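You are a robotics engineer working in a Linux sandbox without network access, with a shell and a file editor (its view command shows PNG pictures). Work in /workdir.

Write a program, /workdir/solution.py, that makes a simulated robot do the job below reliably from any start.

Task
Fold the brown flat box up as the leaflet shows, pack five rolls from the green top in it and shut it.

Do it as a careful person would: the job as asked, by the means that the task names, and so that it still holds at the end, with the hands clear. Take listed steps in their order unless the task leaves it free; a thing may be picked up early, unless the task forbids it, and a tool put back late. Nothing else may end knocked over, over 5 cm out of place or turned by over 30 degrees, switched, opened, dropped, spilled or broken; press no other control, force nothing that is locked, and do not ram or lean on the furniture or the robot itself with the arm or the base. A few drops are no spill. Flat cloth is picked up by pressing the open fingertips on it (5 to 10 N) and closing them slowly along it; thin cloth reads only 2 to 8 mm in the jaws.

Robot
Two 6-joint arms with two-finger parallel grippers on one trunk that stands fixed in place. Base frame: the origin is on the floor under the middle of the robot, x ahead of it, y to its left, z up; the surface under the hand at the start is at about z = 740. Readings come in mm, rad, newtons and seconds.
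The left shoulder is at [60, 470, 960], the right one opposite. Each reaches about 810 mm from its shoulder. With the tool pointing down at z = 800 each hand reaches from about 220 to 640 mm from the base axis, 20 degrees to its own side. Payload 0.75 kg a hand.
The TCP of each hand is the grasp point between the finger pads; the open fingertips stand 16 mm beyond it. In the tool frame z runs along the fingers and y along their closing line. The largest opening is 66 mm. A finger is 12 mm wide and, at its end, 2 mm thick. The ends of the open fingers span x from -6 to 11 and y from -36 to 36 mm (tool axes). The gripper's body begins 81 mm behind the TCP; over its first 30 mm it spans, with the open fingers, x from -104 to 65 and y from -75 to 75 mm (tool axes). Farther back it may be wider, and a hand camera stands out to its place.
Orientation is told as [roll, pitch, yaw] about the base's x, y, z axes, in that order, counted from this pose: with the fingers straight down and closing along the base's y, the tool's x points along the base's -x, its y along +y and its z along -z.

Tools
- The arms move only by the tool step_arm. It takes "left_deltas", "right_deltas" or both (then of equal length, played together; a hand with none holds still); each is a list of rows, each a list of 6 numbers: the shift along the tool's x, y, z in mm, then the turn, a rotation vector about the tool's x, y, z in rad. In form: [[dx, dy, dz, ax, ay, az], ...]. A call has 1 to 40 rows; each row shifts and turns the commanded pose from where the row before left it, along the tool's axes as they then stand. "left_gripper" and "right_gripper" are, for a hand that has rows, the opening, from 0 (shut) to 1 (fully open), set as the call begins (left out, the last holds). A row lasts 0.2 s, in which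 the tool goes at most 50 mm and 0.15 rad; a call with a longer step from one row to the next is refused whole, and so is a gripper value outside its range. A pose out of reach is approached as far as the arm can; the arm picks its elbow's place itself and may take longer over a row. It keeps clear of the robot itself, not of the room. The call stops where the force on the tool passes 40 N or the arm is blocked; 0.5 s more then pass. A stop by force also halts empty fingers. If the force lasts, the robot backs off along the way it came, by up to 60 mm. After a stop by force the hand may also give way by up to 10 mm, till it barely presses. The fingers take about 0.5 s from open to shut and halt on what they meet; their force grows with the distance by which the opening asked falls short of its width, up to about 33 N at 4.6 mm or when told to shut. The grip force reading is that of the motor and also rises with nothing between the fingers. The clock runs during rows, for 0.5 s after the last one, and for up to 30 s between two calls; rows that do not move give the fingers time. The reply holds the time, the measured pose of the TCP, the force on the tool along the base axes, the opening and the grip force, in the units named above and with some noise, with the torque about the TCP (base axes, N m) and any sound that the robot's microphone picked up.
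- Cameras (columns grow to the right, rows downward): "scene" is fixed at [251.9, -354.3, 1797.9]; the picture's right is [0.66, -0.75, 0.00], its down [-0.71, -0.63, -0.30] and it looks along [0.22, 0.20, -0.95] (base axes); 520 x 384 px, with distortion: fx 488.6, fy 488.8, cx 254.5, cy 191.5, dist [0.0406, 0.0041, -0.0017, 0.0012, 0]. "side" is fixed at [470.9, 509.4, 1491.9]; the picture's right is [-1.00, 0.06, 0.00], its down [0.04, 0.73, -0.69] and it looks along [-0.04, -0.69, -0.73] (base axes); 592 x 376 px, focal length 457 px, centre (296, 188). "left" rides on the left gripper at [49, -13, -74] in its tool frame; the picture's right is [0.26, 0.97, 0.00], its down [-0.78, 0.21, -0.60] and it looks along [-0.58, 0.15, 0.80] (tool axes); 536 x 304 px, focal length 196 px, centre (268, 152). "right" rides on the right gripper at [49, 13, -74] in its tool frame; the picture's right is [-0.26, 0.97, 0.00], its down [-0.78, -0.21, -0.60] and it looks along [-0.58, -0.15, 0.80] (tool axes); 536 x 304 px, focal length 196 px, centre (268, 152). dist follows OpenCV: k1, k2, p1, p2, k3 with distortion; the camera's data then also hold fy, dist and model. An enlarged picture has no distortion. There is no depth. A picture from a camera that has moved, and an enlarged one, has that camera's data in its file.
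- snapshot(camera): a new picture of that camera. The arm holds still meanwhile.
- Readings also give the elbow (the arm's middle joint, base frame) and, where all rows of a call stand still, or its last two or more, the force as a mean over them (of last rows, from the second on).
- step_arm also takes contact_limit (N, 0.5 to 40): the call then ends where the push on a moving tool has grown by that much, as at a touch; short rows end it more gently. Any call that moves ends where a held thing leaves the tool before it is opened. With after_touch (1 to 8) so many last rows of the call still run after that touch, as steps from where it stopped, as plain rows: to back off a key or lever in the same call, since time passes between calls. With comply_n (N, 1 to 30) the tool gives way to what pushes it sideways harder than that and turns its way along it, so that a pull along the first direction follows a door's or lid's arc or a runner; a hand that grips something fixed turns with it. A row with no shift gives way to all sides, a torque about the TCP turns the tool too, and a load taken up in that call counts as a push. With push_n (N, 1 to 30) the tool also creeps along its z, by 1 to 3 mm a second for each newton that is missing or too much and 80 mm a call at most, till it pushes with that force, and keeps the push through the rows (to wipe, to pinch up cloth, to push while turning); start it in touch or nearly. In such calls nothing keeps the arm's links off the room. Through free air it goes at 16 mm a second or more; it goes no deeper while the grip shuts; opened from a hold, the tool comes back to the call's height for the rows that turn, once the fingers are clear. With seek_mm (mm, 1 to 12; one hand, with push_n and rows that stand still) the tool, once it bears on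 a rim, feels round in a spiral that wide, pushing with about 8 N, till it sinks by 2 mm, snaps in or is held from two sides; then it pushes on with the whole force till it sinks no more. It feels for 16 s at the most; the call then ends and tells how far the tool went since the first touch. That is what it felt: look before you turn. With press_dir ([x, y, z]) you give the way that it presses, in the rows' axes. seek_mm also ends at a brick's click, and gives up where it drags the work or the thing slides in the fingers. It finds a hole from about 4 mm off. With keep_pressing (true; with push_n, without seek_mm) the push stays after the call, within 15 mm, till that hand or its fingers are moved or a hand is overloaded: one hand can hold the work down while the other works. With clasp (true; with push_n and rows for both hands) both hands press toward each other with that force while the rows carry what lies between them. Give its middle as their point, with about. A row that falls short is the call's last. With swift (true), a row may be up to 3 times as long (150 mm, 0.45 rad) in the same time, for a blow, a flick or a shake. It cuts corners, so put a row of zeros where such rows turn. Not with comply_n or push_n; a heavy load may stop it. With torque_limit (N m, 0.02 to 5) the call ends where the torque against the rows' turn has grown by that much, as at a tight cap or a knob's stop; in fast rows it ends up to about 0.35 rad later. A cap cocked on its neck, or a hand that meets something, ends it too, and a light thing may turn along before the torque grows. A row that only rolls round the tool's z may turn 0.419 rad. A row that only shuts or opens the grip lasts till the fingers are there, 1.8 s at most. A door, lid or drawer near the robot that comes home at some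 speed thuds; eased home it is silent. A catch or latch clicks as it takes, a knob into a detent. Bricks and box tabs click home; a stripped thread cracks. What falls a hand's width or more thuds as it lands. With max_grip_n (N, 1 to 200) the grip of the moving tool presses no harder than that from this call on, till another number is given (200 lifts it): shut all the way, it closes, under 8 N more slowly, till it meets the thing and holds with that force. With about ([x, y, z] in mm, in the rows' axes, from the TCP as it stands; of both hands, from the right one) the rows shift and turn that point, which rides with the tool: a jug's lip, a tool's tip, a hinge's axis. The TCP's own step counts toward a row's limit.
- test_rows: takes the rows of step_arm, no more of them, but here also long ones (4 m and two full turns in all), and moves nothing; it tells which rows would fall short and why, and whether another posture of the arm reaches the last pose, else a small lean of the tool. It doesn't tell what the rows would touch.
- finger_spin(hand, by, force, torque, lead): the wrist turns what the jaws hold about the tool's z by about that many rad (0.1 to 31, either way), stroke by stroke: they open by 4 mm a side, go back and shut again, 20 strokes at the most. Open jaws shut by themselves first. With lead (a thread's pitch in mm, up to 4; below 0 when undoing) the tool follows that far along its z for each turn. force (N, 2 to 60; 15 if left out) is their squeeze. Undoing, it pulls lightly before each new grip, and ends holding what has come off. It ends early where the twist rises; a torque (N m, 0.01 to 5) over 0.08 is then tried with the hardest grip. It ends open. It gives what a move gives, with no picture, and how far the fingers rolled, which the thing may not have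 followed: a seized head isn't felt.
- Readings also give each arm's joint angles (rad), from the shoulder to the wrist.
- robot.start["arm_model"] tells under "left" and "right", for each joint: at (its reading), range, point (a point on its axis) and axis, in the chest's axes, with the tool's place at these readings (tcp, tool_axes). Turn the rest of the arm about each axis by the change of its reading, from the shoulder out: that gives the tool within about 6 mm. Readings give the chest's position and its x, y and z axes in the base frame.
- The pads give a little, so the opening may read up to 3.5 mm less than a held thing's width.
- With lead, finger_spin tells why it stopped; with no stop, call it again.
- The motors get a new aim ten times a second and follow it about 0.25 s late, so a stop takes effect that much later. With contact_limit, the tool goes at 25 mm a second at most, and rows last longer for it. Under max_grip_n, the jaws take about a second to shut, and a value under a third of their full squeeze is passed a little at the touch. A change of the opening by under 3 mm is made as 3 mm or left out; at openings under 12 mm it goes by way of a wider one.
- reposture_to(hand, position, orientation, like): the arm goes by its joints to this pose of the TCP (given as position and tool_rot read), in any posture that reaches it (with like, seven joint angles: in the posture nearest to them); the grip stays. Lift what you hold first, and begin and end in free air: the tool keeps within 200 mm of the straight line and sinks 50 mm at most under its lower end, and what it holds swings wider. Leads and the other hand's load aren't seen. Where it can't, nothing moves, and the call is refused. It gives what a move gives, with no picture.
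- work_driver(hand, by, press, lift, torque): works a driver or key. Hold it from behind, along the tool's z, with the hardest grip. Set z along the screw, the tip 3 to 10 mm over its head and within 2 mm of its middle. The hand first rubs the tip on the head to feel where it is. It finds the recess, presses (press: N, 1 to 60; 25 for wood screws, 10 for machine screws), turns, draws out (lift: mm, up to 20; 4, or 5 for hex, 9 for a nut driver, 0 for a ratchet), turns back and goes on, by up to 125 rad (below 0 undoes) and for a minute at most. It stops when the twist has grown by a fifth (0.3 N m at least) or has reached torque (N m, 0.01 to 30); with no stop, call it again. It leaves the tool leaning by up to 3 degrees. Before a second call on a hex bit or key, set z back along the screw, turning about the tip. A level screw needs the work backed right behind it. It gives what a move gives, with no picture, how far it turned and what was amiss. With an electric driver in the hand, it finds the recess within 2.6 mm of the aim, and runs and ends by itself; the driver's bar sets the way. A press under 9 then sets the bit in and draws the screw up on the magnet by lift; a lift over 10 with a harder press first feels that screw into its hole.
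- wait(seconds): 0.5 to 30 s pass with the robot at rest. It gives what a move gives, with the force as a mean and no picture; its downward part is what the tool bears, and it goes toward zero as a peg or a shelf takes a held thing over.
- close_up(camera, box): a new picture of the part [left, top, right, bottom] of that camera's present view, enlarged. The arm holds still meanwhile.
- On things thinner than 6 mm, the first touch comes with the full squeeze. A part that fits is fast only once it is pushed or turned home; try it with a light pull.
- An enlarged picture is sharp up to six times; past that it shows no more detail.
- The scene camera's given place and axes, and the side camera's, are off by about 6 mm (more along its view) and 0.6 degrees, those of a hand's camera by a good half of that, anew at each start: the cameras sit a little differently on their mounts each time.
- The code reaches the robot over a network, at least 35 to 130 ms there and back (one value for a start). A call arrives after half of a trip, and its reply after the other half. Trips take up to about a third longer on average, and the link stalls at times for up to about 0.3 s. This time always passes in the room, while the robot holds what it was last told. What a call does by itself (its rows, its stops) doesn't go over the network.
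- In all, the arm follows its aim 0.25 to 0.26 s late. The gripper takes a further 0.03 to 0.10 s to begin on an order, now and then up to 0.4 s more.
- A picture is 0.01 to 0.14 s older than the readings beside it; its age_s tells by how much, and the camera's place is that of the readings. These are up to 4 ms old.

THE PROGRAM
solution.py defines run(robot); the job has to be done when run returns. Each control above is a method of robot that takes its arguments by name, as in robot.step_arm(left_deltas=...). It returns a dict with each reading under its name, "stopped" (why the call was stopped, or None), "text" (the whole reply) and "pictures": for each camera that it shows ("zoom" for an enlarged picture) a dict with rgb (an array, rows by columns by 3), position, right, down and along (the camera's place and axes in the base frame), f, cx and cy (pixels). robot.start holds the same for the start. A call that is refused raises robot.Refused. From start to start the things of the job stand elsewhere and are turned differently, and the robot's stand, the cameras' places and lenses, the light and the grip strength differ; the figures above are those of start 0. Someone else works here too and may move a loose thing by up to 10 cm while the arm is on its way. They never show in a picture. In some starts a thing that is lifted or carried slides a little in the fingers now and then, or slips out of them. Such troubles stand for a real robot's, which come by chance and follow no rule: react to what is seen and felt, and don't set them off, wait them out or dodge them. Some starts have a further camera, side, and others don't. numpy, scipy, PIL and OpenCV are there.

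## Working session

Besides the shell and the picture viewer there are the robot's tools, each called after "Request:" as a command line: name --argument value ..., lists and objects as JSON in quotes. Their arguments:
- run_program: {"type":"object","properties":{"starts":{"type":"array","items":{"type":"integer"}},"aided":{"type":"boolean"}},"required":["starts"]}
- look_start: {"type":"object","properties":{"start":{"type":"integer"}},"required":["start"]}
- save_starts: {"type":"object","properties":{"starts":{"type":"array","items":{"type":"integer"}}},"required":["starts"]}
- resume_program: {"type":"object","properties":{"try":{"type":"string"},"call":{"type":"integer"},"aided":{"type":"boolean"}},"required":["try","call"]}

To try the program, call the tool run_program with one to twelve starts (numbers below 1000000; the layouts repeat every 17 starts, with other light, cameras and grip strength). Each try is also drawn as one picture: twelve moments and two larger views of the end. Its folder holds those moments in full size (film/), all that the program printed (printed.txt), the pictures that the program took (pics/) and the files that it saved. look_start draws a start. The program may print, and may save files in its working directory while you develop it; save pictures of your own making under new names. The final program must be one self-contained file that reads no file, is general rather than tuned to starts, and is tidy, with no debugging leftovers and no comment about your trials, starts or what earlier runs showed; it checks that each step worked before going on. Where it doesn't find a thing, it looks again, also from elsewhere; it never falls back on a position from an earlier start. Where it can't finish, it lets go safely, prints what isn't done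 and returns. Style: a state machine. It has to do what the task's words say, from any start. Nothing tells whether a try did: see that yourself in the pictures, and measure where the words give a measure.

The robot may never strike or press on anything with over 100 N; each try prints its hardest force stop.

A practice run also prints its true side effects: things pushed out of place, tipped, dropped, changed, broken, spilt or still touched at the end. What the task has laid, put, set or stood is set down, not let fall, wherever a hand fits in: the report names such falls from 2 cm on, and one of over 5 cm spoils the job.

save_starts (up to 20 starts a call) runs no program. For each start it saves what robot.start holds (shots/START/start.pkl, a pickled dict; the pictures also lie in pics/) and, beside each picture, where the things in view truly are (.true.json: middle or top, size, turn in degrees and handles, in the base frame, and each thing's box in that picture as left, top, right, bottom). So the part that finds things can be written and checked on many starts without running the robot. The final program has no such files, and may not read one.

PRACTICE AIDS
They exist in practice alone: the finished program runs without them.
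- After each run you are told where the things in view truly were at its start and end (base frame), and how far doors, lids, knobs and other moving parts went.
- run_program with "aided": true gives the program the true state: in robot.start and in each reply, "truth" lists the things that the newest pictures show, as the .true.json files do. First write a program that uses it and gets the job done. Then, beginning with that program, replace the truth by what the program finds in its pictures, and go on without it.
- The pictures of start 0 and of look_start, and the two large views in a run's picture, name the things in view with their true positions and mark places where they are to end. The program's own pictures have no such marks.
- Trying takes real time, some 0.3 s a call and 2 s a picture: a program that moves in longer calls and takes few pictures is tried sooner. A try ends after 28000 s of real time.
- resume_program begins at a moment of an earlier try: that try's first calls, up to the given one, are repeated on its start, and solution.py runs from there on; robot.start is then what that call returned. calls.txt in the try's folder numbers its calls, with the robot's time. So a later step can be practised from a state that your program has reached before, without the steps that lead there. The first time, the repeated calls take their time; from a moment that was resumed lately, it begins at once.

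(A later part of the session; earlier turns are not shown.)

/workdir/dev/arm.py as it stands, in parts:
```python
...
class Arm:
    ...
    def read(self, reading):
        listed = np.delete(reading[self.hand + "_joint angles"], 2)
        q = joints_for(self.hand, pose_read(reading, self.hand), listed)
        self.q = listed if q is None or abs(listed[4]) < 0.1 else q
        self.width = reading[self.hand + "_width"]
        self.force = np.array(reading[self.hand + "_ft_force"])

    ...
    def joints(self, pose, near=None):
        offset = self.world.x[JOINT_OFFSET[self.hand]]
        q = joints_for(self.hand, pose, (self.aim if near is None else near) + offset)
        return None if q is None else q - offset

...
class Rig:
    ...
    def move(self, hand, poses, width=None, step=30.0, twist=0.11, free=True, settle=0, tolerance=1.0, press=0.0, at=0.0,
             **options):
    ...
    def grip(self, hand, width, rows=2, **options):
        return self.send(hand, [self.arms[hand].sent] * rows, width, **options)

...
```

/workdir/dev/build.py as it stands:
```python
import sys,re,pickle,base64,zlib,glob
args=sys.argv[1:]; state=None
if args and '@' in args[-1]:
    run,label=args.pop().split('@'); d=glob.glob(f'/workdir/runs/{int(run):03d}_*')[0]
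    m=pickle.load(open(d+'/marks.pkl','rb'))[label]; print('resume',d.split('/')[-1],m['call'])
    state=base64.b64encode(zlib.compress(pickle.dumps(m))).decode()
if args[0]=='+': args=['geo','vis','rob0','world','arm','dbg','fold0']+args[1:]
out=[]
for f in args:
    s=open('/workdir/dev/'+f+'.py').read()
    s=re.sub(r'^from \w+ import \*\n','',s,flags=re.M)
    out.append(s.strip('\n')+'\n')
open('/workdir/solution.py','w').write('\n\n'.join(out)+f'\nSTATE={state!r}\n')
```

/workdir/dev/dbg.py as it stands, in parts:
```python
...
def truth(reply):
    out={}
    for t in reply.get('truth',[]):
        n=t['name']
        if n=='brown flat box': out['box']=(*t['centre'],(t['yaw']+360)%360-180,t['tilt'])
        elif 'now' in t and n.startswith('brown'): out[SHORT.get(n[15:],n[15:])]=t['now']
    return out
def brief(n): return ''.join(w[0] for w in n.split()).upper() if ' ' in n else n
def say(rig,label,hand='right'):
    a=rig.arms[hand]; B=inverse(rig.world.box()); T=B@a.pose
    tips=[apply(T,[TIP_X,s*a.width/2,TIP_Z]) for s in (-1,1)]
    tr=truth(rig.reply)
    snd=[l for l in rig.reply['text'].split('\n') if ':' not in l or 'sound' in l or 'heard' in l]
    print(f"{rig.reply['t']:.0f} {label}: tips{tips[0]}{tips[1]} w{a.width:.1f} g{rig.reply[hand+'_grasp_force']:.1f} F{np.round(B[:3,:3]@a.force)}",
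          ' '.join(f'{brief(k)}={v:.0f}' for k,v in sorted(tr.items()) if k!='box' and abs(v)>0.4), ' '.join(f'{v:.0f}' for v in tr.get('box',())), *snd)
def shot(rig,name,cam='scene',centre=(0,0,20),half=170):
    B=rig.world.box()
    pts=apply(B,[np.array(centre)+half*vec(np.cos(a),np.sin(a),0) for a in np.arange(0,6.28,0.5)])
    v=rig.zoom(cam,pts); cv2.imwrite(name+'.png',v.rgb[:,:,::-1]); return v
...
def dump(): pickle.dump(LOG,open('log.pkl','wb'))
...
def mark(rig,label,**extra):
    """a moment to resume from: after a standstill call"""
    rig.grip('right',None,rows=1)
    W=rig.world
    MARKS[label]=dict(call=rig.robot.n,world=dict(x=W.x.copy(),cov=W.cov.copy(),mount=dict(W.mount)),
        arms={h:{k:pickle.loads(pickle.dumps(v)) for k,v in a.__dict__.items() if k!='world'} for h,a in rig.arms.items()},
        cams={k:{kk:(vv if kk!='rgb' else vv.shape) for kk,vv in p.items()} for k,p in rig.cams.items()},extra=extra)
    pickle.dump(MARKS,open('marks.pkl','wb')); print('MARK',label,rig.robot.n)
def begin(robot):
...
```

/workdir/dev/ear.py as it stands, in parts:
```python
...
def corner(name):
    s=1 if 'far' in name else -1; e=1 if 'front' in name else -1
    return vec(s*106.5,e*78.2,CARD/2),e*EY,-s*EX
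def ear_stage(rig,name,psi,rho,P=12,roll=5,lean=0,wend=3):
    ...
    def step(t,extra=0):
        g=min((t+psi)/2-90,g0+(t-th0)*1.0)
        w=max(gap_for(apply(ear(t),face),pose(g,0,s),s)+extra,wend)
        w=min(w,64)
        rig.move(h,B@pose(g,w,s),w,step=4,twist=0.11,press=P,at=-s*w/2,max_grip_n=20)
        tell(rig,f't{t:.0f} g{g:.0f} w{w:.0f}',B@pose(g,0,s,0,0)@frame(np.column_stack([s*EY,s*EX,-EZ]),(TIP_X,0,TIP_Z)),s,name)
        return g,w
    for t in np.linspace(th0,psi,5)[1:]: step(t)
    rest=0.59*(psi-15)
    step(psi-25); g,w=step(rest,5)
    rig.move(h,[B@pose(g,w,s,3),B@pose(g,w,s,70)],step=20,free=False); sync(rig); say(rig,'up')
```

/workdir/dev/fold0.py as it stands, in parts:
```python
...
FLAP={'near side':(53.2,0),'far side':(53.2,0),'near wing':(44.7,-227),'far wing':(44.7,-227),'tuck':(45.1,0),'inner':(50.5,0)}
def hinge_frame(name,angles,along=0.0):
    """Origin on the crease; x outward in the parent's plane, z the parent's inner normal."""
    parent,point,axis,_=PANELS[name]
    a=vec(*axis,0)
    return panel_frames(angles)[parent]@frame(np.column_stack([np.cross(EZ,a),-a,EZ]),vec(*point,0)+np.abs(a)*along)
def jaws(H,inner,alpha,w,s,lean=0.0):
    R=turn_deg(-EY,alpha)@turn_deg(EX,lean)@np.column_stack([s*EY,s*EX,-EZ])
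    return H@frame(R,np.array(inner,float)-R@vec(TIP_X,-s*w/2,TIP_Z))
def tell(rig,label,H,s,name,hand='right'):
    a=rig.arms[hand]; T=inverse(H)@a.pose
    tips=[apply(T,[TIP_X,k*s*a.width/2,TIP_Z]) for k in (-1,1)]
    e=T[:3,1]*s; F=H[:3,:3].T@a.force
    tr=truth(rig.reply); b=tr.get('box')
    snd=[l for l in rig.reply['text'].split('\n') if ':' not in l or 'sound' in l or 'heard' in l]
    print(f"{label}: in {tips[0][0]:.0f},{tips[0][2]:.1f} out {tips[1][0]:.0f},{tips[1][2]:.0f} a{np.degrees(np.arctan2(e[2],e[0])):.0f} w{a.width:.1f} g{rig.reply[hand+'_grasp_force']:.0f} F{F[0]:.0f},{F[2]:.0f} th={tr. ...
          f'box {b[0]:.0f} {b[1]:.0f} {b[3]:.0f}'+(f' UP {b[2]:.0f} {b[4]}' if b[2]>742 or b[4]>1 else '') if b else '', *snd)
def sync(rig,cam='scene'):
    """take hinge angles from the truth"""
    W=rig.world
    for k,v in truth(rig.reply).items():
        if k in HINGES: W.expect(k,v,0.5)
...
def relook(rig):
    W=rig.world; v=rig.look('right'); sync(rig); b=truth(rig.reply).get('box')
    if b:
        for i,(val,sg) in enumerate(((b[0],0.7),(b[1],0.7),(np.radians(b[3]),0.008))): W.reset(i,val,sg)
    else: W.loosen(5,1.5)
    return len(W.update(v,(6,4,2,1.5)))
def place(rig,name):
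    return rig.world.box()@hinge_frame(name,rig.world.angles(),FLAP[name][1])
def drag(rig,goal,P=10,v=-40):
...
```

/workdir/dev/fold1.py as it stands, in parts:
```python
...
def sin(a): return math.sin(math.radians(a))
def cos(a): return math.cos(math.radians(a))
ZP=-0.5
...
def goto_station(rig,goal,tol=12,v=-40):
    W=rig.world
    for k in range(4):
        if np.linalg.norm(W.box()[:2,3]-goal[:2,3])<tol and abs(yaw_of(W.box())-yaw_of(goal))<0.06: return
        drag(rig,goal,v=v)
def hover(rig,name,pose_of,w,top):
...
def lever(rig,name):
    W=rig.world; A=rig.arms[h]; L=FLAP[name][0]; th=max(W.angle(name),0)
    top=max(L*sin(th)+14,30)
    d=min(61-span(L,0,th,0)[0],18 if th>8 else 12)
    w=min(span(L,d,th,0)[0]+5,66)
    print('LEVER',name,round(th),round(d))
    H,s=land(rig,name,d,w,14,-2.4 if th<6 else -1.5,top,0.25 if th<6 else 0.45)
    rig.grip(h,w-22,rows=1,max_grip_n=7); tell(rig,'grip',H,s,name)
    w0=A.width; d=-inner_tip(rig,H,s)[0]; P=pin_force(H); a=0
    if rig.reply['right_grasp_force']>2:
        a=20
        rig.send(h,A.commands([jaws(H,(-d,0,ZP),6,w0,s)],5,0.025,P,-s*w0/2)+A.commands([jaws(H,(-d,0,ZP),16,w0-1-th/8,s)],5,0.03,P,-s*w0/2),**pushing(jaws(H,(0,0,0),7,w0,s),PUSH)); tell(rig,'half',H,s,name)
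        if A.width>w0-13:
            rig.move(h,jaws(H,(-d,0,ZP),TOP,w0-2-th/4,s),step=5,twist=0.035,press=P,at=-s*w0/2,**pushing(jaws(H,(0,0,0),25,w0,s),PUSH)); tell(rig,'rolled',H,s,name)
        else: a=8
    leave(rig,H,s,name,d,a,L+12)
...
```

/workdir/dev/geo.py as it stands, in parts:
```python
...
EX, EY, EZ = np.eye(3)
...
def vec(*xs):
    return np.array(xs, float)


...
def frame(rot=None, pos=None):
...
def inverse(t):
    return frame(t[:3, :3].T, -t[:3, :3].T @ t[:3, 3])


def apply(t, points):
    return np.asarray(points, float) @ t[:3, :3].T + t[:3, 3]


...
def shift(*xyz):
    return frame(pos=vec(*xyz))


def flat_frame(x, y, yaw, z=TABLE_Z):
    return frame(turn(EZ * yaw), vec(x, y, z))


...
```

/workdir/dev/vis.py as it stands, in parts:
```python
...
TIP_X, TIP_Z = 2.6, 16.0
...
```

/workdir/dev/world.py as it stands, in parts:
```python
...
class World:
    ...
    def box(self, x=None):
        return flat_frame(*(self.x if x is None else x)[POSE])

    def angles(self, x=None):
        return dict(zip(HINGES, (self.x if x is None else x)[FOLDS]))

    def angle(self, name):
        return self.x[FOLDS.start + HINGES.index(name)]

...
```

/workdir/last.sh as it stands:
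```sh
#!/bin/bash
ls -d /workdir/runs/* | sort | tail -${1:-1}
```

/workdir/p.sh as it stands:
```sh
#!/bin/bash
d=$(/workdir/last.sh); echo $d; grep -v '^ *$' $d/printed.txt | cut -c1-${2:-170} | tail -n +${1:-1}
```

```bash
cd /workdir; ./last.sh; ./p.sh 1 170
```

```text
/workdir/runs/023_start2
/workdir/runs/023_start2
EAR near front ear -1 g0 -53 [27. 11.]
down: in -1,0.1 out 64,4 a3 w65.7 g0 F-0,22 th=-0.6 box 431 -335 3
t28 g-25 w64: in -2,0.5 out 63,6 a5 w66.1 g0 F-4,19 th=19.4 box 431 -335 3
t56 g-6 w46: in 0,0.3 out 46,4 a5 w45.2 g0 F1,20 th=52.0 box 430 -333 2
t84 g8 w23: in 1,0.6 out 23,2 a5 w22.0 g0 F9,6 th=85.4 box 430 -332 2
t112 g22 w3: in -2,0.7 out 6,1 a5 w8.0 g0 F8,4 th=106.3 box 428 -334 2
t87 g10 w20: in -6,0.4 out 15,2 a4 w20.5 g3 F-14,23 th=88.8 box 427 -338 2
t57 g-5 w49: in -7,0.3 out 43,4 a5 w50.5 g3 F-13,25 th=54.3 box 429 -338 3
294 up: tips[-77.1  66.5  70.5][-81.8 115.6  74.5] w49.4 g0.0 F[-2. -1. -8.] FFE=-1 FS=79 NBE=-1 NFE=54 NS=79 429 -337 742 3 0
EAR near front ear 54 g0 -23 [17. 11.]
down: in -1,-0.1 out 63,4 a3 w64.6 g0 F-0,24 th=54.2 box 429 -337 3
t78 g1 w53: in 0,0.2 out 53,5 a5 w53.2 g0 F-4,22 th=79.0 box 428 -335 3
t102 g25 w39: in 1,0.5 out 39,4 a5 w38.4 g0 F11,6 th=105.0 box 428 -333 3
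t126 g48 w21: in 0,0.4 out 22,2 a5 w21.3 g0 F13,4 th=128.9 box 428 -333 3
t150 g60 w8: in 1,0.8 out 8,1 a5 w6.8 g0 F13,4 th=145.3 box 428 -333 3
t125 g48 w22: in -5,0.2 out 17,2 a4 w22.8 g3 F-14,23 th=127.9 box 424 -335 3
t80 g2 w57: in -5,0.1 out 54,5 a4 w58.5 g2 F-12,26 th=41.5 box 425 -334 5
310 up: tips[-81.8  37.8  70. ][-79.4  95.4  74.9] w57.8 g0.1 F[-2. -1. -8.] FFE=-1 FS=79 NBE=-1 NFE=56 NS=72 425 -334 741 5 0
MARK near front ear 219
EAR far front ear -1 g0 -53 [27. 11.]
down: in -1,-0.8 out 63,2 a3 w64.2 g2 F9,24 th=-0.8 box 425 -334 5
t27 g-25 w62: in -1,0.1 out 63,6 a5 w63.8 g1 F7,6 th=16.0 box 425 -334 5
t56 g-6 w45: in 1,-0.0 out 45,4 a5 w44.5 g0 F8,6 th=44.8 box 425 -336 7
t84 g8 w22: in 3,-0.2 out 24,2 a5 w21.3 g0 F6,4 th=78.7 box 425 -336 8
t112 g22 w3: in 2,-0.5 out 5,-0 a5 w3.0 g1 F4,20 th=104.6 box 432 -342 12
t87 g10 w19: in -2,-0.1 out 17,1 a5 w19.0 g0 F3,4 th=81.5 box 434 -345 12
t57 g-5 w48: in -11,-0.3 out 38,3 a4 w49.0 g3 F-13,22 th=52.9 box 434 -349 11
326 up: tips[76.8 66.8 73.4][ 81.6 114.3  77.3] w47.9 g0.1 F[-2. -1. -7.] FBE=-1 FFE=53 FS=80 NFE=57 NS=72 434 -348 742 11 0
EAR far front ear 53 g0 -24 [16. 11.]
down: in -3,-1.0 out 61,2 a3 w64.2 g1 F3,23 th=52.9 box 434 -348 11
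t77 g0 w52: in 0,-0.1 out 53,5 a5 w52.4 g0 F3,7 th=77.2 box 435 -346 11
t101 g25 w39: in 3,-0.2 out 43,3 a5 w40.3 g0 F0,6 th=100.6 box 435 -345 11
t126 g48 w21: in 6,-0.7 out 27,1 a5 w21.7 g0 F12,21 th=123.9 box 434 -344 12
t150 g60 w8: in 7,-0.8 out 14,-0 a6 w7.6 g0 F16,21 th=139.2 box 433 -344 12
t125 g48 w22: in 2,-0.3 out 24,2 a5 w22.0 g0 F-9,5 th=124.1 box 436 -345 11
t80 g3 w56: in -3,0.1 out 53,5 a5 w56.2 g1 F-2,7 th=37.5 box 437 -346 10
342 up: tips[83.9 38.  72.7][81.2 93.6 77.2] w55.9 g0.1 F[-3. -1. -6.] FBE=-1 FFE=55 FS=72 NFE=57 NS=72 437 -347 741 10 0
MARK far front ear 243
EAR far back ear -1 g0 -64 [16. 11.]
down: in -1,-1.0 out 63,2 a3 w63.8 g0 F6,20 th=-0.7 box 437 -347 10
t27 g-36 w58: in 0,-0.6 out 58,5 a5 w58.5 g0 F9,6 th=10.0 box 437 -347 10
t56 g-8 w46: in 1,-0.1 out 48,4 a5 w47.1 g0 F4,3 th=46.7 box 439 -348 9
t84 g8 w22: in 4,-0.5 out 27,2 a5 w22.8 g0 F5,11 th=81.9 box 439 -349 9
t112 g22 w3: in 5,-0.7 out 8,-0 a5 w3.0 g1 F9,18 th=110.8 box 441 -349 8
t87 g10 w19: in -0,-0.5 out 19,1 a5 w19.0 g0 F-2,5 th=87.4 box 442 -344 8
t57 g-6 w50: in -5,-0.5 out 45,4 a5 w50.2 g1 F-2,5 th=56.4 box 440 -341 9
360 up: tips[  82.6 -115.8   76.9][ 77.4 -66.4  72.6] w49.8 g0.0 F[ 0.  1. -6.] FBE=56 FFE=55 FS=81 NBE=-1 NS=72 438 -343 741 8 0
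EAR far back ear 56 g0 -18 [21. 11.]
down: in 1,-0.9 out 64,3 a4 w63.8 g0 F1,22 th=56.3 box 438 -343 8
t80 g5 w52: in 2,-0.3 out 54,5 a5 w52.1 g0 F-1,4 th=79.9 box 439 -344 8
t103 g29 w39: in 5,-0.2 out 44,4 a6 w39.9 g0 F9,10 th=99.8 box 438 -343 8
t127 g48 w21: in 5,-0.8 out 26,1 a6 w21.3 g0 F15,20 th=124.6 box 437 -344 8
t150 g60 w8: in 4,-0.9 out 15,0 a6 w10.3 g0 F11,22 th=138.4 box 437 -344 7
t125 g48 w22: in 1,-0.3 out 23,2 a5 w22.0 g1 F-13,3 th=123.6 box 440 -341 7
t80 g5 w57: in -2,-0.2 out 55,5 a5 w57.4 g0 F-6,6 th=37.5 box 439 -341 10
376 up: tips[ 79.  -93.8  77. ][ 84.4 -37.3  72.3] w57.0 g0.1 F[-3. -0. -6.] FBE=55 FFE=56 FS=70 NBE=-1 NS=72 437 -342 742 10 0
MARK far back ear 268
EAR near back ear -1 g0 -63 [17. 11.]
down: in 1,0.0 out 65,3 a3 w63.8 g0 F6,17 th=-0.7 box 438 -342 10
t27 g-35 w62: in 1,-0.1 out 65,6 a5 w63.8 g0 F6,18 th=11.3 box 438 -342 10
t56 g-7 w46: in 5,-0.2 out 51,4 a5 w46.4 g0 F6,22 th=47.4 box 436 -344 10
t84 g8 w22: in 7,-0.1 out 28,2 a5 w21.3 g0 F8,22 th=81.6 box 437 -346 11
STOPPED stopped in row 3 (right hand): the held thing left the tool; the commanded pose is now the measured one
t112 g22 w3: in 3,0.2 out 6,0 a5 w3.0 g3 F-1,2 th=108.2 box 435 -342 11
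t87 g10 w20: in -2,0.2 out 18,2 a5 w19.4 g1 F-5,11 th=85.2 box 434 -337 11
t57 g-5 w50: in -0,0.6 out 49,5 a5 w49.8 g0 F-0,1 th=55.9 box 436 -335 11
394 up: tips[ -78.4 -115.9   78.8][-73.6 -66.5  74.7] w49.8 g0.0 F[-3.  1. -8.] FBE=56 FS=70 NBE=56 NFE=58 NS=80 436 -335 741 11 0
EAR near back ear 56 g0 -19 [20. 11.]
down: in 1,0.1 out 64,4 a3 w63.8 g0 F-3,14 th=55.9 box 436 -335 11
t79 g5 w53: in 4,0.3 out 56,5 a5 w52.4 g0 F4,15 th=79.2 box 434 -338 11
t103 g28 w39: in 2,0.3 out 43,4 a5 w40.7 g0 F1,10 th=99.4 box 433 -337 12
t126 g48 w21: in -1,0.7 out 22,3 a5 w22.4 g0 F8,2 th=121.5 box 430 -333 12
t150 g60 w8: in -2,0.6 out 11,2 a5 w12.9 g0 F10,-1 th=128.4 box 425 -330 12
t125 g48 w22: in -2,0.0 out 20,2 a5 w22.8 g2 F-12,15 th=116.3 box 426 -330 11
t80 g5 w58: in -2,0.3 out 56,5 a5 w58.1 g1 F-5,12 th=40.7 box 428 -330 9
410 up: tips[-76.4 -96.2  79.7][-81.2 -38.8  74.7] w57.8 g0.1 F[-2.  1. -8.] FBE=56 FS=70 NBE=51 NFE=58 NS=73 428 -332 741 9 0
MARK near back ear 293
```

```bash
cd /workdir/dev; python3 - <<'EOF'
s=open('ear.py').read()
s=s.replace("""    step(psi-25); g,w=step(rest,5)
""","""    step(psi-22)
    if psi>120: step(psi-45)
    g,w=step(rest,3)
""")
s+='''
def ear_squeeze(rig,name,r=34,depth=36):
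    W=rig.world; A=rig.arms[h]; th0=W.angle(name); O,X,Y=corner(name); side=name.split()[0]+' side'
    a=W.angle(side); up=cos(a)*-Y+sin(a)*EZ; Yn=sin(a)*Y+cos(a)*EZ
    way=lambda g:cos(g)*X+sin(g)*Yn
    def pose(t,s,z=53-depth):
        half=(180-t)/2; mid=O+r*cos(half)*way(180-half)+z*up; c=way(90-half)
        R=np.column_stack([np.cross(s*c,-up),s*c,-up])
        return frame(R,mid-R@vec(TIP_X,0,TIP_Z))
    B=W.box()
    s=min((1,-1),key=lambda s:max(abs(A.joints(B@pose(t,s))[5]) for t in (th0,180)))
    print('EARSQ',name,round(th0))
    top=A.pose.copy(); top[2,3]=max(top[2,3],840)
    r0=r; r=min(r,25/sin((180-th0)/2)-12*0.8)
    rig.move(h,[top,B@pose(th0,s,85),B@pose(th0,s,66)],66,max_grip_n=200); relook(rig); B=W.box()
    rig.move(h,B@pose(th0,s,62),settle=1)
    rig.move(h,B@pose(th0,s),step=12,settle=1); say(rig,'down')
    for t in np.linspace(th0,180,6):
        w=2*(r+10)*sin((180-t)/2)
        rig.move(h,B@pose(t,s),w,step=6,free=False,max_grip_n=20); say(rig,f't{t:.0f} w{w:.0f}')
    rig.move(h,B@pose(100,s),66,free=False); say(rig,'open')
    rig.move(h,B@pose(100,s,75),free=False); say(rig,'up'); sync(rig)
'''
open('ear.py','w').write(s)
EOF
cat > e12.py <<'EOF'
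from ear import *
def run(robot):
  try:
    rig=begin(robot); W=rig.world
    for name in ('near front ear','far front ear','far back ear','near back ear'):
        ear_stage(rig,name,112,32)
        ear_stage(rig,name,152,47,wend=5)
        mark(rig,name)
    shot(rig,'ears')
    for name in ('near back ear','far back ear'):
        ear_squeeze(rig,name)
  finally:
    dump(); print(' '*2600)
EOF
python3 build.py + fold1 ear e12 21@sides
```

```text
resume 021_start2 194
```

Request:
resume_program --try "021_start2" --call 194 --aided true

```text
start 2: the program crashed; ended at 328 s after 37 calls; force stops 0; side effects: none; picture: runs/024_start2/film.png
truly, at the start (base frame, mm): brown flat box middle [435.0, -249.0, 741.0], turned 179.0 degrees; roll middle [347.0, 76.0, 750.0], turned -33.0 degrees; brown flat box inside top [435.0, -250.0, 743.0], turned 179.0 degrees; roll middle [310.0, -24.0, 750.0], turned -65.0 degrees; roll middle [440.0, -20.0, 750.0], turned 10.0 degrees; roll middle [447.0, 82.0, 750.0], turned 29.0 degrees; roll middle [556.0, 22.0, 750.0], turned 82.0 degrees; brown flat box right side middle [302.0, -246.0, 741.0], turned to 0.0 degrees (shut 90.0, open 0.0); brown flat box front wall middle [437.0, -140.0, 741.0], turned to -0.0 degrees (shut 90.0, open 0.0); brown flat box back wall middle [433.0, -357.0, 741.0], turned to -0.0 degrees (shut 90.0, open 0.0); brown flat box right front ear middle [304.0, -139.0, 741.0], turned to -0.0 degrees (shut 90.0, open 0.0); brown flat box wall top middle [438.0, -111.0, 741.0], turned to -0.0 degrees (shut 90.0, open 0.0); brown flat box right back ear middle [300.0, -354.0, 741.0], turned to 0.0 degrees (shut 90.0, open 0.0); brown flat box inner wall middle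 [438.0, -81.0, 741.0], turned to -0.0 degrees (shut 90.0, open 0.0); brown flat box left side middle [568.0, -251.0, 741.0], turned to 0.0 degrees (shut 90.0, open 0.0); brown flat box left front ear middle [570.0, -144.0, 741.0], turned to -0.0 degrees (shut 90.0, open 0.0)
truly, at the end (base frame, mm): brown flat box middle [434.0, -352.0, 741.0], turned -170.0 degrees; roll middle [347.0, 76.0, 750.0], turned -33.0 degrees; brown flat box inside top [434.0, -353.0, 743.0], turned -170.0 degrees; roll middle [310.0, -24.0, 750.0], turned -65.0 degrees; roll middle [440.0, -20.0, 750.0], turned 10.0 degrees; roll middle [447.0, 82.0, 750.0], turned 29.0 degrees; roll middle [556.0, 22.0, 750.0], turned 82.0 degrees; brown flat box left front ear middle [505.0, -241.0, 772.0], turned to 50.6 degrees (shut 90.0, open 0.0); brown flat box left side middle [544.0, -332.0, 768.0], turned to 78.4 degrees (shut 90.0, open 0.0); brown flat box front wall middle [415.0, -245.0, 742.0], turned to 0.1 degrees (shut 90.0, open 0.0); brown flat box wall top middle [410.0, -216.0, 742.0], turned to 0.1 degrees (shut 90.0, open 0.0); brown flat box inner wall middle [405.0, -187.0, 742.0], turned to 0.0 degrees (shut 90.0, open 0.0); brown flat box right front ear middle [334.0, -282.0, 775.0], turned to 75.7 degrees (shut 90.0, open 0.0); brown flat box left back ear middle [563.0, -438.0, 767.0], turned to -0.7 degrees (shut 90.0, open 0.0); brown flat box right side middle [322.0, -371.0, 767.0], turned to 74.0 degrees (shut 90.0, open 0.0); brown flat box back wall middle [452.0, -458.0, 741.0], turned to 0.0 degrees (shut 90.0, open 0.0)
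truly, parts that move: brown flat box right side turns from 90 (shut) to 0 (open) degrees: 0 at the start, 0 to 92.4 on the way, 74 at the end; brown flat box front wall turns from 90 (shut) to 0 (open) degrees: -0 at the start, -0 to 0.1 on the way, 0.1 at the end; brown flat box back wall turns from 90 (shut) to 0 (open) degrees: -0 at the start, -0 to 0.1 on the way, 0 at the end; brown flat box right front ear turns from 90 (shut) to 0 (open) degrees: -0 at the start, -0.6 to 147.9 on the way, 75.7 at the end; brown flat box wall top turns from 90 (shut) to 0 (open) degrees: -0 at the start, -0 to 0.1 on the way, 0.1 at the end; brown flat box right back ear turns from 90 (shut) to 0 (open) degrees: 0 at the start, -0.7 to 0 on the way, -0.7 at the end; brown flat box inner wall turns from 90 (shut) to 0 (open) degrees: -0 at the start, -0 to -0 on the way, 0 at the end; brown flat box left side turns from 90 (shut) to 0 (open) degrees: 0 at the start, 0 to 92.6 on the way, 78.4 at the end
                                                                                                                                                                                                                                                                                                                                                                                                                                                                                                                                                                                                                                                                                                                                                                                                                                                                                                                                                                                                                                                                                                                                                                                                                                                                                                                                                                                                                                              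                                                                                                                                                                                                                                                                                                                                                                                                                                                                                                                                                                                    
Traceback (most recent call last):
  File "solution.py", line 1031, in run
    ear_stage(rig,name,152,47,wend=5)
    ~~~~~~~~~^^^^^^^^^^^^^^^^^^^^^^^^
  File "solution.py", line 980, in ear_stage
    g0=max(g for g in range(-120,90) if tip_on_ear(g)[1]>11 and 5<tip_on_ear(g)[0]<45)
ValueError: max() iterable argument is empty
```

```bash
cd /workdir; ./last.sh; ./p.sh 1 170 | grep -v '^t[0-9]* g\|^down'
```

```text
/workdir/runs/024_start2
/workdir/runs/024_start2
EAR near front ear -1 g0 -53 [27. 11.]
294 up: tips[-76.4  66.4  70.7][-80.8 113.5  74.7] w47.5 g0.1 F[-2. -3. -8.] FFE=-1 FS=79 NBE=-1 NFE=55 NS=78 430 -335 742 4 0
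EAR near front ear 55 g0 -32 [ 7. 11.]
311 up: tips[-83.   36.1  69.8][-88.5  87.7  74.1] w52.1 g0.0 F[-3. -1. -9.] FFE=-1 FS=79 NBE=-1 NFE=76 NS=74 425 -337 741 5 0
MARK near front ear 219
EAR far front ear -1 g0 -53 [27. 11.]
328 up: tips[77.4 65.5 72.9][ 81.6 111.6  76.6] w46.4 g0.1 F[-3. -2. -6.] FBE=-1 FFE=51 FS=78 NFE=76 NS=74 434 -352 741 10 0
Traceback (most recent call last):
  File "solution.py", line 1031, in run
    ear_stage(rig,name,152,47,wend=5)
    ~~~~~~~~~^^^^^^^^^^^^^^^^^^^^^^^^
  File "solution.py", line 980, in ear_stage
    g0=max(g for g in range(-120,90) if tip_on_ear(g)[1]>11 and 5<tip_on_ear(g)[0]<45)
ValueError: max() iterable argument is empty
```

```bash
cd /workdir/dev; sed -i 's/ear_stage(rig,name,112,32)/ear_stage(rig,name,116,31)/; s/ear_stage(rig,name,152,47,wend=5)/ear_stage(rig,name,141,43,wend=2)/' e12.py
python3 build.py + fold1 ear e12 21@sides
```

```text
resume 021_start2 194
```

Request:
resume_program --try "021_start2" --call 194 --aided true

```text
start 2: the program ran to its end; ended at 446 s after 133 calls; force stops 0; side effects: none; picture: runs/025_start2/film.png
truly, at the start (base frame, mm): brown flat box middle [435.0, -249.0, 741.0], turned 179.0 degrees; roll middle [347.0, 76.0, 750.0], turned -33.0 degrees; brown flat box inside top [435.0, -250.0, 743.0], turned 179.0 degrees; roll middle [310.0, -24.0, 750.0], turned -65.0 degrees; roll middle [440.0, -20.0, 750.0], turned 10.0 degrees; roll middle [447.0, 82.0, 750.0], turned 29.0 degrees; roll middle [556.0, 22.0, 750.0], turned 82.0 degrees; brown flat box right side middle [302.0, -246.0, 741.0], turned to 0.0 degrees (shut 90.0, open 0.0); brown flat box front wall middle [437.0, -140.0, 741.0], turned to -0.0 degrees (shut 90.0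, open 0.0); brown flat box back wall middle [433.0, -357.0, 741.0], turned to -0.0 degrees (shut 90.0, open 0.0); brown flat box right front ear middle [304.0, -139.0, 741.0], turned to -0.0 degrees (shut 90.0, open 0.0); brown flat box wall top middle [438.0, -111.0, 741.0], turned to -0.0 degrees (shut 90.0, open 0.0); brown flat box right back ear middle [300.0, -354.0, 741.0], turned to 0.0 degrees (shut 90.0, open 0.0); brown flat box inner wall middle [438.0, -81.0, 741.0], turned to -0.0 degrees (shut 90.0, open 0.0); brown flat box left side middle [568.0, -251.0, 741.0], turned to 0.0 degrees (shut 90.0, open 0.0); brown flat box left front ear middle [570.0, -144.0, 741.0], turned to -0.0 degrees (shut 90.0, open 0.0)
truly, at the end (base frame, mm): brown flat box middle [418.0, -270.0, 742.0], turned -173.0 degrees; roll middle [347.0, 76.0, 750.0], turned -33.0 degrees; brown flat box inside top [419.0, -272.0, 743.0], turned -173.0 degrees; roll middle [310.0, -24.0, 750.0], turned -65.0 degrees; roll middle [440.0, -20.0, 750.0], turned 10.0 degrees; roll middle [447.0, 82.0, 750.0], turned 29.0 degrees; roll middle [556.0, 22.0, 750.0], turned 82.0 degrees; brown flat box left back ear middle [515.0, -347.0, 773.0], turned to 69.0 degrees (shut 90.0, open 0.0); brown flat box left side middle [530.0, -256.0, 768.0], turned to 77.9 degrees (shut 90.0, open 0.0); brown flat box left lid wing middle [568.0, -467.0, 742.0], turned to 0.3 degrees (shut 90.0, open 0.0); brown flat box back wall middle [433.0, -378.0, 742.0], turned to -0.0 degrees (shut 90.0, open 0.0); brown flat box lid middle [446.0, -480.0, 741.0], turned to 0.0 degrees (shut 90.0, open 0.0); brown flat box left front ear middle [492.0, -170.0, 773.0], turned to 65.7 degrees (shut 90.0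, open 0.0); brown flat box right back ear middle [346.0, -371.0, 772.0], turned to 66.4 degrees (shut 90.0, open 0.0); box leaflet middle [791.0, -272.0, 873.0], turned -90.0 degrees; brown flat box lid flap middle [459.0, -578.0, 742.0], turned to 0.0 degrees (shut 90.0, open 0.0)
truly, parts that move: brown flat box right side turns from 90 (shut) to 0 (open) degrees: 0 at the start, 0 to 92.5 on the way, 80.2 at the end; brown flat box front wall turns from 90 (shut) to 0 (open) degrees: -0 at the start, -0 to 0.5 on the way, 0 at the end; brown flat box back wall turns from 90 (shut) to 0 (open) degrees: -0 at the start, -0.1 to 0.2 on the way, -0 at the end; brown flat box right front ear turns from 90 (shut) to 0 (open) degrees: -0 at the start, -0.6 to 131.3 on the way, 70.5 at the end; brown flat box wall top turns from 90 (shut) to 0 (open) degrees: -0 at the start, -0 to 0.2 on the way, 0.2 at the end; brown flat box right back ear turns from 90 (shut) to 0 (open) degrees: 0 at the start, -0.7 to 133.1 on the way, 66.4 at the end; brown flat box inner wall turns from 90 (shut) to 0 (open) degrees: -0 at the start, -0 to -0 on the way, 0 at the end; brown flat box left side turns from 90 (shut) to 0 (open) degrees: 0 at the start, 0 to 92.7 on the way, 77.9 at the end
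```

```bash
cd /workdir; ./last.sh; ./p.sh 1 170 | grep -v '^t[0-9]* g\|^down'
```

```text
/workdir/runs/025_start2
/workdir/runs/025_start2
EAR near front ear -1 g0 -51 [27. 12.]
294 up: tips[-78.2  65.7  70.8][-79.9 113.4  74.8] w47.9 g0.1 F[-3. -2. -8.] FFE=-1 FS=79 NBE=-1 NFE=57 NS=78 429 -334 742 4 0
EAR near front ear 57 g0 -11 [37. 11.]
311 up: tips[-78.2  44.2  71.1][-72.2  99.9  76. ] w56.2 g0.1 F[-2. -2. -8.] FFE=-1 FS=79 NBE=-1 NFE=72 NS=72 425 -337 741 6 0
MARK near front ear 220
EAR far front ear -1 g0 -51 [27. 12.]
328 up: tips[79.5 64.5 71.2][ 81.6 111.   75.1] w46.7 g0.0 F[-2. -1. -8.] FBE=-1 FFE=55 FS=78 NFE=72 NS=72 429 -349 742 9 0
EAR far front ear 55 g0 -15 [33. 11.]
345 up: tips[80.4 44.1 73.2][76.2 97.7 77.7] w54.0 g0.2 F[-3. -0. -7.] FBE=-1 FFE=67 FS=75 NFE=71 NS=72 435 -354 742 9 0
MARK far front ear 246
EAR far back ear -1 g0 -56 [22. 12.]
362 up: tips[  80.1 -111.6   75.4][ 78.5 -63.9  71.4] w47.9 g0.1 F[-3.  0. -7.] FBE=55 FFE=67 FS=78 NBE=-1 NS=72 433 -348 741 8 0
EAR far back ear 55 g0 -14 [34. 11.]
378 up: tips[  74.1 -100.5   77.1][ 79.4 -45.5  72.4] w55.5 g0.1 F[-3. -0. -6.] FBE=69 FFE=66 FS=74 NBE=-1 NS=72 431 -344 742 8 0
MARK far back ear 272
EAR near back ear -1 g0 -60 [19. 11.]
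396 up: tips[ -81.8 -112.6   73.7][-79.8 -64.5  69.6] w48.3 g0.0 F[-2.  1. -8.] FBE=68 FS=74 NBE=53 NFE=71 NS=78 428 -340 741 8 0
EAR near back ear 53 g0 -18 [31. 11.]
412 up: tips[ -76.5 -100.    74.1][-80.  -45.2  69.3] w55.1 g0.1 F[-3. -0. -8.] FBE=68 FS=74 NBE=67 NFE=70 NS=73 423 -339 742 8 0
MARK near back ear 298
EARSQ near back ear 67
419 down: tips[ -85.3 -100.1   24.4][-120.2  -44.9   14. ] w66.1 g0.2 F[-2. -1. -8.] FBE=68 FS=74 NBE=67 NFE=70 NS=82 419 -337 741 7 0
420 t67 w51: tips[-88.4 -93.6  24.4][-115.5  -50.9   16.2] w51.3 g0.2 F[-3. -2. -9.] FBE=68 FS=74 NBE=73 NFE=70 NS=83 423 -338 742 7 0
422 t89 w43: tips[-87.8 -83.4  24.6][-116.6  -53.7   16.1] w42.2 g0.3 F[-2. -2. -7.] FBE=68 FS=74 NBE=80 NFE=70 NS=82 427 -331 741 6 0
422 t112 w34: tips[-88.4 -73.2  24.5][-115.3  -54.3   16.6] w33.8 g0.3 F[ 8. -1. -7.] FBE=68 FS=74 NBE=83 NFE=70 NS=81 428 -322 742 5 0
424 t135 w23: tips[-93.5 -64.8  23.1][-114.6  -55.6   16.8] w23.9 g0.0 F[ 9. -0. -6.] FBE=68 FS=74 NBE=79 NFE=70 NS=80 428 -314 741 3 0
424 t157 w12: tips[-101.2  -58.2   21.5][-112.3  -55.9   18.1] w11.8 g0.0 F[10. -1. -6.] FBE=68 NBE=76 NFE=70 NS=80 428 -308 741 2 0
425 t180 w0: tips[-109.8  -56.1   19.1][-109.8  -56.1   19.1] w0.0 g4.9 F[ 9. -0. -5.] FBE=68 NBE=68 NFE=70 NS=80 428 -307 741 1 0
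427 open: tips[-77.8 -86.   28.1][-125.7  -43.8   14. ] w65.4 g0.0 F[-7. -1.  0.] FBE=68 NBE=67 NFE=70 NS=80 435 -301 741 0 0
428 up: tips[-94.5 -88.5  84.8][-142.3  -46.2   70.3] w65.4 g0.0 F[ 8.  1. -5.] FBE=68 NBE=67 NFE=70 NS=80 435 -301 741 0 0
EARSQ far back ear 68
436 down: tips[ 82.3 -98.4  20.5][117.7 -44.3  10.2] w65.4 g0.1 F[12.  2. -7.] FBE=71 FFE=66 FS=74 NBE=67 NS=80 435 -301 742 1 0
438 t68 w51: tips[ 86.9 -91.5  21.8][114.1 -49.2  14.1] w50.9 g0.4 F[20.  3. -5.] FBE=78 FFE=66 FS=76 NBE=67 NS=80 431 -301 742 1 0
439 t90 w43: tips[ 86.6 -81.1  24.5][115.3 -51.8  16.4] w41.8 g0.0 F[15.  2. -6.] FBE=82 FFE=66 FS=76 NBE=66 NS=80 427 -294 742 2 0
440 t113 w34: tips[ 91.7 -72.3  31.2][118.9 -53.7  23.5] w33.8 g0.0 F[-19.  -4.   2.] FBE=79 FFE=66 FS=76 NBE=66 NS=80 427 -287 742 4 0
441 t135 w23: tips[ 93.4 -64.9  21.1][113.6 -56.3  15. ] w22.8 g0.0 F[-13.  -3.   2.] FBE=82 FFE=66 FS=76 NBE=66 NS=80 426 -281 741 5 0
442 t158 w12: tips[100.7 -59.3  18.1][112.2 -57.   14.6] w12.2 g0.0 F[-20.  -4.   2.] FBE=78 FFE=66 FS=76 NBE=66 425 -276 742 7 0
443 t180 w0: tips[109.7 -57.4  14.8][109.7 -57.4  14.8] w0.0 g3.6 F[-13.  -3.   2.] FBE=72 FFE=66 FS=76 NBE=66 425 -274 741 7 0
445 open: tips[ 78.2 -87.   27.4][126.4 -45.   13.6] w65.4 g0.0 F[20.  4. -5.] FBE=69 FFE=66 FS=78 NBE=66 418 -270 742 7 0
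446 up: tips[ 94.2 -86.7  84.5][142.4 -44.7  70.5] w65.4 g0.0 F[-4. -1. -7.] FBE=69 FFE=66 FS=78 NBE=66 418 -270 742 7 0
```

```bash
cd /workdir/dev; cat > front.py <<'EOF'
from ear import *
def xz(a): return vec(cos(a),0,sin(a))
def chain(b,lip,r):
    return 52.9*xz(b)+7*xz(b+lip/2)+r*xz(b+lip)+vec(0,0,ZP-0.8)
def angles3(rig):
    t=truth(rig.reply); return ' '.join(f'{brief(k)}={t[k]:.0f}' for k in ('front','rim','inner','near side','far side','near front ear','far front ear') if k in t)
def scoop_front(rig,a0=-12,top=132):
    W=rig.world; A=rig.arms[h]; b0=W.angle('front'); th=W.angle('rim')+W.angle('inner')
    g=min(chain(b0,th,50.5)[2]-1.5,22)
    def pose(H,b,lip,a,w,s):
        tip=chain(b,lip,50.5)+1.35*xz(b+lip-90)+g*xz(a-90)
        return jaws(H,tip-w*xz(a),a,w,s)
    need=lambda t:(g*math.tan(math.radians(90+a0-t))+2.7/max(sin(t-a0),0.3))
    w=min(need(b0+th)+14,66)
    print('SCOOP FRONT',round(b0),round(th),round(g),round(w))
    H,s=hover(rig,'front',lambda H,s,z:shift(0,0,z)@pose(H@shift(6,0,0),b0,th,a0,w,s),w,g+18)
    rig.move(h,[shift(0,0,g)@pose(H@shift(6,0,0),b0,th,a0,w,s),pose(H@shift(6,0,0),b0,th,a0,w,s)],step=12,settle=1); tell(rig,'astride '+angles3(rig),H,s,'inner')
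    for t in np.linspace(b0+th,90+a0,4):
        w=need(t)
        rig.move(h,pose(H,b0,t-b0,a0,w,s),w-3 if t<89+a0 else 0,step=12,free=False); tell(rig,f't{t:.0f} w{w:.0f} '+angles3(rig),H,s,'inner')
    w=2
    def go(path,press,label):
        rig.move(h,[pose(H,b,l,b+l-90,w,s) for b,l in path],free=False,press=press,step=10,twist=0.08); tell(rig,label+' '+angles3(rig),H,s,'inner')
    go([(b0,l) for l in np.linspace(90+a0-b0,top,6)],6,'lip')
    for b in (30,60,75,88):
        go([(b,140-b)],9,f'front{b}')
    go([(70,56),(46,62)],0,'back')
    rig.grip(h,30,rows=1); rig.move(h,A.pose@shift(0,0,-40)); tell(rig,'up '+angles3(rig),H,s,'inner'); sync(rig)
def roll_over(rig,r=36):
    W=rig.world; A=rig.arms[h]; b0=W.angle('front'); l0=W.angle('rim')+W.angle('inner')
    def pose(H,b,lip,a,w,s,off=0):
        d=b+lip; back=90+a+24.7
        corner=chain(b,lip,50.5)+1.35*xz(d-90)-(50.5-r)*xz(max(d,back))+off*xz(back-90)
        return jaws(H,corner+3*xz(a)*np.clip((195+a-d)/30,0,1),a,w,s)
    print('ROLL OVER',round(b0),round(l0))
    H,s=hover(rig,'front',lambda H,s,z:shift(0,0,z)@pose(H,b0,l0,25,66,s,12),66,25)
    rig.move(h,pose(H,b0,l0,25,66,s,6),step=12,settle=1); tell(rig,'at '+angles3(rig),H,s,'inner')
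    for b,l,a,P in ((b0,l0,25,0),(55,85,22,4),(68,105,10,7),(80,125,0,9)):
        rig.move(h,pose(H,b,l,a,66,s),step=6,twist=0.06,free=False,press=P,at=-s*33); tell(rig,f'b{b:.0f} l{l:.0f} '+angles3(rig),H,s,'inner')
    for b,l,P in ((84,130,9),(88,145,8),(90,160,6),(90,172,3),(90,180,2)):
        p=pose(H,b,l,0,66,s); inner=apply(inverse(H)@p,vec(TIP_X,-s*33,TIP_Z))
        w=chain(b,0,0)[0]-7*cos(b)+1.35-inner[0]
        rig.move(h,pose(H,b,l,0,w,s),w if l<180 else 0,step=5,free=False,press=P,at=-s*w/2,max_grip_n=30); tell(rig,f'b{b:.0f} l{l:.0f} w{w:.0f} '+angles3(rig),H,s,'inner')
    rig.grip(h,40,rows=1); tell(rig,'open '+angles3(rig),H,s,'inner'); rig.move(h,shift(0,0,70)@A.pose); tell(rig,'up '+angles3(rig),H,s,'inner'); sync(rig)
FLAP['front']=(52.9,0)
EOF
cat > e13.py <<'EOF'
from front import *
def run(robot):
  try:
    rig=begin(robot); W=rig.world
    goto_station(rig,flat_frame(420,-335,0))
    for k in range(6):
        if chain(W.angle('front'),W.angle('rim')+W.angle('inner'),50.5)[2]>15: break
        lever(rig,'inner'); print(angles3(rig))
    mark(rig,'lip')
    scoop_front(rig)
    mark(rig,'front')
    shot(rig,'front')
    roll_over(rig)
    shot(rig,'rolled')
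  finally:
    dump(); print(' '*2600)
EOF
python3 - <<'EOF'
s=open('fold1.py').read()
s=s.replace("L=FLAP[name][0]; th=max(W.angle(name),0)\n","L=FLAP[name][0]; th=max(W.angle(name),0)+(name=='inner')*W.angle('rim')\n")
s=s.replace("return rig.world.box()@hinge_frame","return rig.world.box()@hinge_frame")
open('fold1.py','w').write(s)
s=open('fold0.py').read()
s=s.replace("    return rig.world.box()@hinge_frame(name,rig.world.angles(),FLAP[name][1])","    return rig.world.box()@hinge_frame(name,{},FLAP[name][1])")
open('fold0.py','w').write(s)
EOF
python3 build.py + fold1 ear front e13 25@'near back ear'
```

```text
resume 025_start2 298
```

Request:
resume_program --try "025_start2" --call 298 --aided true

```text
start 2: the program ran to its end; ended at 612 s after 138 calls; force stops 0; side effects: none; picture: runs/026_start2/film.png
truly, at the start (base frame, mm): brown flat box middle [435.0, -249.0, 741.0], turned 179.0 degrees; roll middle [347.0, 76.0, 750.0], turned -33.0 degrees; brown flat box inside top [435.0, -250.0, 743.0], turned 179.0 degrees; roll middle [310.0, -24.0, 750.0], turned -65.0 degrees; roll middle [440.0, -20.0, 750.0], turned 10.0 degrees; roll middle [447.0, 82.0, 750.0], turned 29.0 degrees; roll middle [556.0, 22.0, 750.0], turned 82.0 degrees; brown flat box right side middle [302.0, -246.0, 741.0], turned to 0.0 degrees (shut 90.0, open 0.0); brown flat box front wall middle [437.0, -140.0, 741.0], turned to -0.0 degrees (shut 90.0, open 0.0); brown flat box back wall middle [433.0, -357.0, 741.0], turned to -0.0 degrees (shut 90.0, open 0.0); brown flat box right front ear middle [304.0, -139.0, 741.0], turned to -0.0 degrees (shut 90.0, open 0.0); brown flat box wall top middle [438.0, -111.0, 741.0], turned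 to -0.0 degrees (shut 90.0, open 0.0); brown flat box right back ear middle [300.0, -354.0, 741.0], turned to 0.0 degrees (shut 90.0, open 0.0); brown flat box inner wall middle [438.0, -81.0, 741.0], turned to -0.0 degrees (shut 90.0, open 0.0); brown flat box left side middle [568.0, -251.0, 741.0], turned to 0.0 degrees (shut 90.0, open 0.0); brown flat box left front ear middle [570.0, -144.0, 741.0], turned to -0.0 degrees (shut 90.0, open 0.0)
truly, at the end (base frame, mm): brown flat box middle [445.0, -449.0, 742.0], turned -166.0 degrees; roll middle [347.0, 76.0, 750.0], turned -33.0 degrees; brown flat box inside top [446.0, -450.0, 743.0], turned -166.0 degrees; roll middle [310.0, -24.0, 750.0], turned -65.0 degrees; roll middle [440.0, -20.0, 750.0], turned 10.0 degrees; roll middle [447.0, 82.0, 750.0], turned 29.0 degrees; roll middle [556.0, 22.0, 750.0], turned 82.0 degrees; brown flat box inner wall middle [408.0, -297.0, 767.0], turned to 2.3 degrees (shut 90.0, open 0.0); brown flat box wall top middle [413.0, -316.0, 744.0], turned to 48.6 degrees (shut 90.0, open 0.0); brown flat box front wall middle [420.0, -344.0, 742.0], turned to -0.8 degrees (shut 90.0, open 0.0); brown flat box left front ear middle [510.0, -341.0, 775.0], turned to 66.6 degrees (shut 90.0, open 0.0); brown flat box right front ear middle [339.0, -385.0, 776.0], turned to 71.4 degrees (shut 90.0, open 0.0); brown flat box left side middle [556.0, -422.0, 767.0], turned to 73.8 degrees (shut 90.0, open 0.0); brown flat box right side middle [334.0, -476.0, 767.0], turned to 73.0 degrees (shut 90.0, open 0.0); brown flat box left back ear middle [552.0, -515.0, 775.0], turned to 67.7 degrees (shut 90.0, open 0.0); brown flat box right back ear middle [380.0, -558.0, 775.0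], turned to 65.6 degrees (shut 90.0, open 0.0)
truly, parts that move: brown flat box right side turns from 90 (shut) to 0 (open) degrees: 0 at the start, 0 to 92.5 on the way, 73 at the end; brown flat box front wall turns from 90 (shut) to 0 (open) degrees: -0 at the start, -0.9 to 5.6 on the way, -0.8 at the end; brown flat box back wall turns from 90 (shut) to 0 (open) degrees: -0 at the start, -0.1 to 0.2 on the way, 0 at the end; brown flat box right front ear turns from 90 (shut) to 0 (open) degrees: -0 at the start, -0.6 to 131.3 on the way, 71.4 at the end; brown flat box wall top turns from 90 (shut) to 0 (open) degrees: -0 at the start, -0 to 117.7 on the way, 48.6 at the end; brown flat box right back ear turns from 90 (shut) to 0 (open) degrees: 0 at the start, -0.7 to 133.1 on the way, 65.6 at the end; brown flat box inner wall turns from 90 (shut) to 0 (open) degrees: -0 at the start, -0.4 to 16.6 on the way, 2.3 at the end; brown flat box left side turns from 90 (shut) to 0 (open) degrees: 0 at the start, 0 to 92.7 on the way, 73.8 at the end
```

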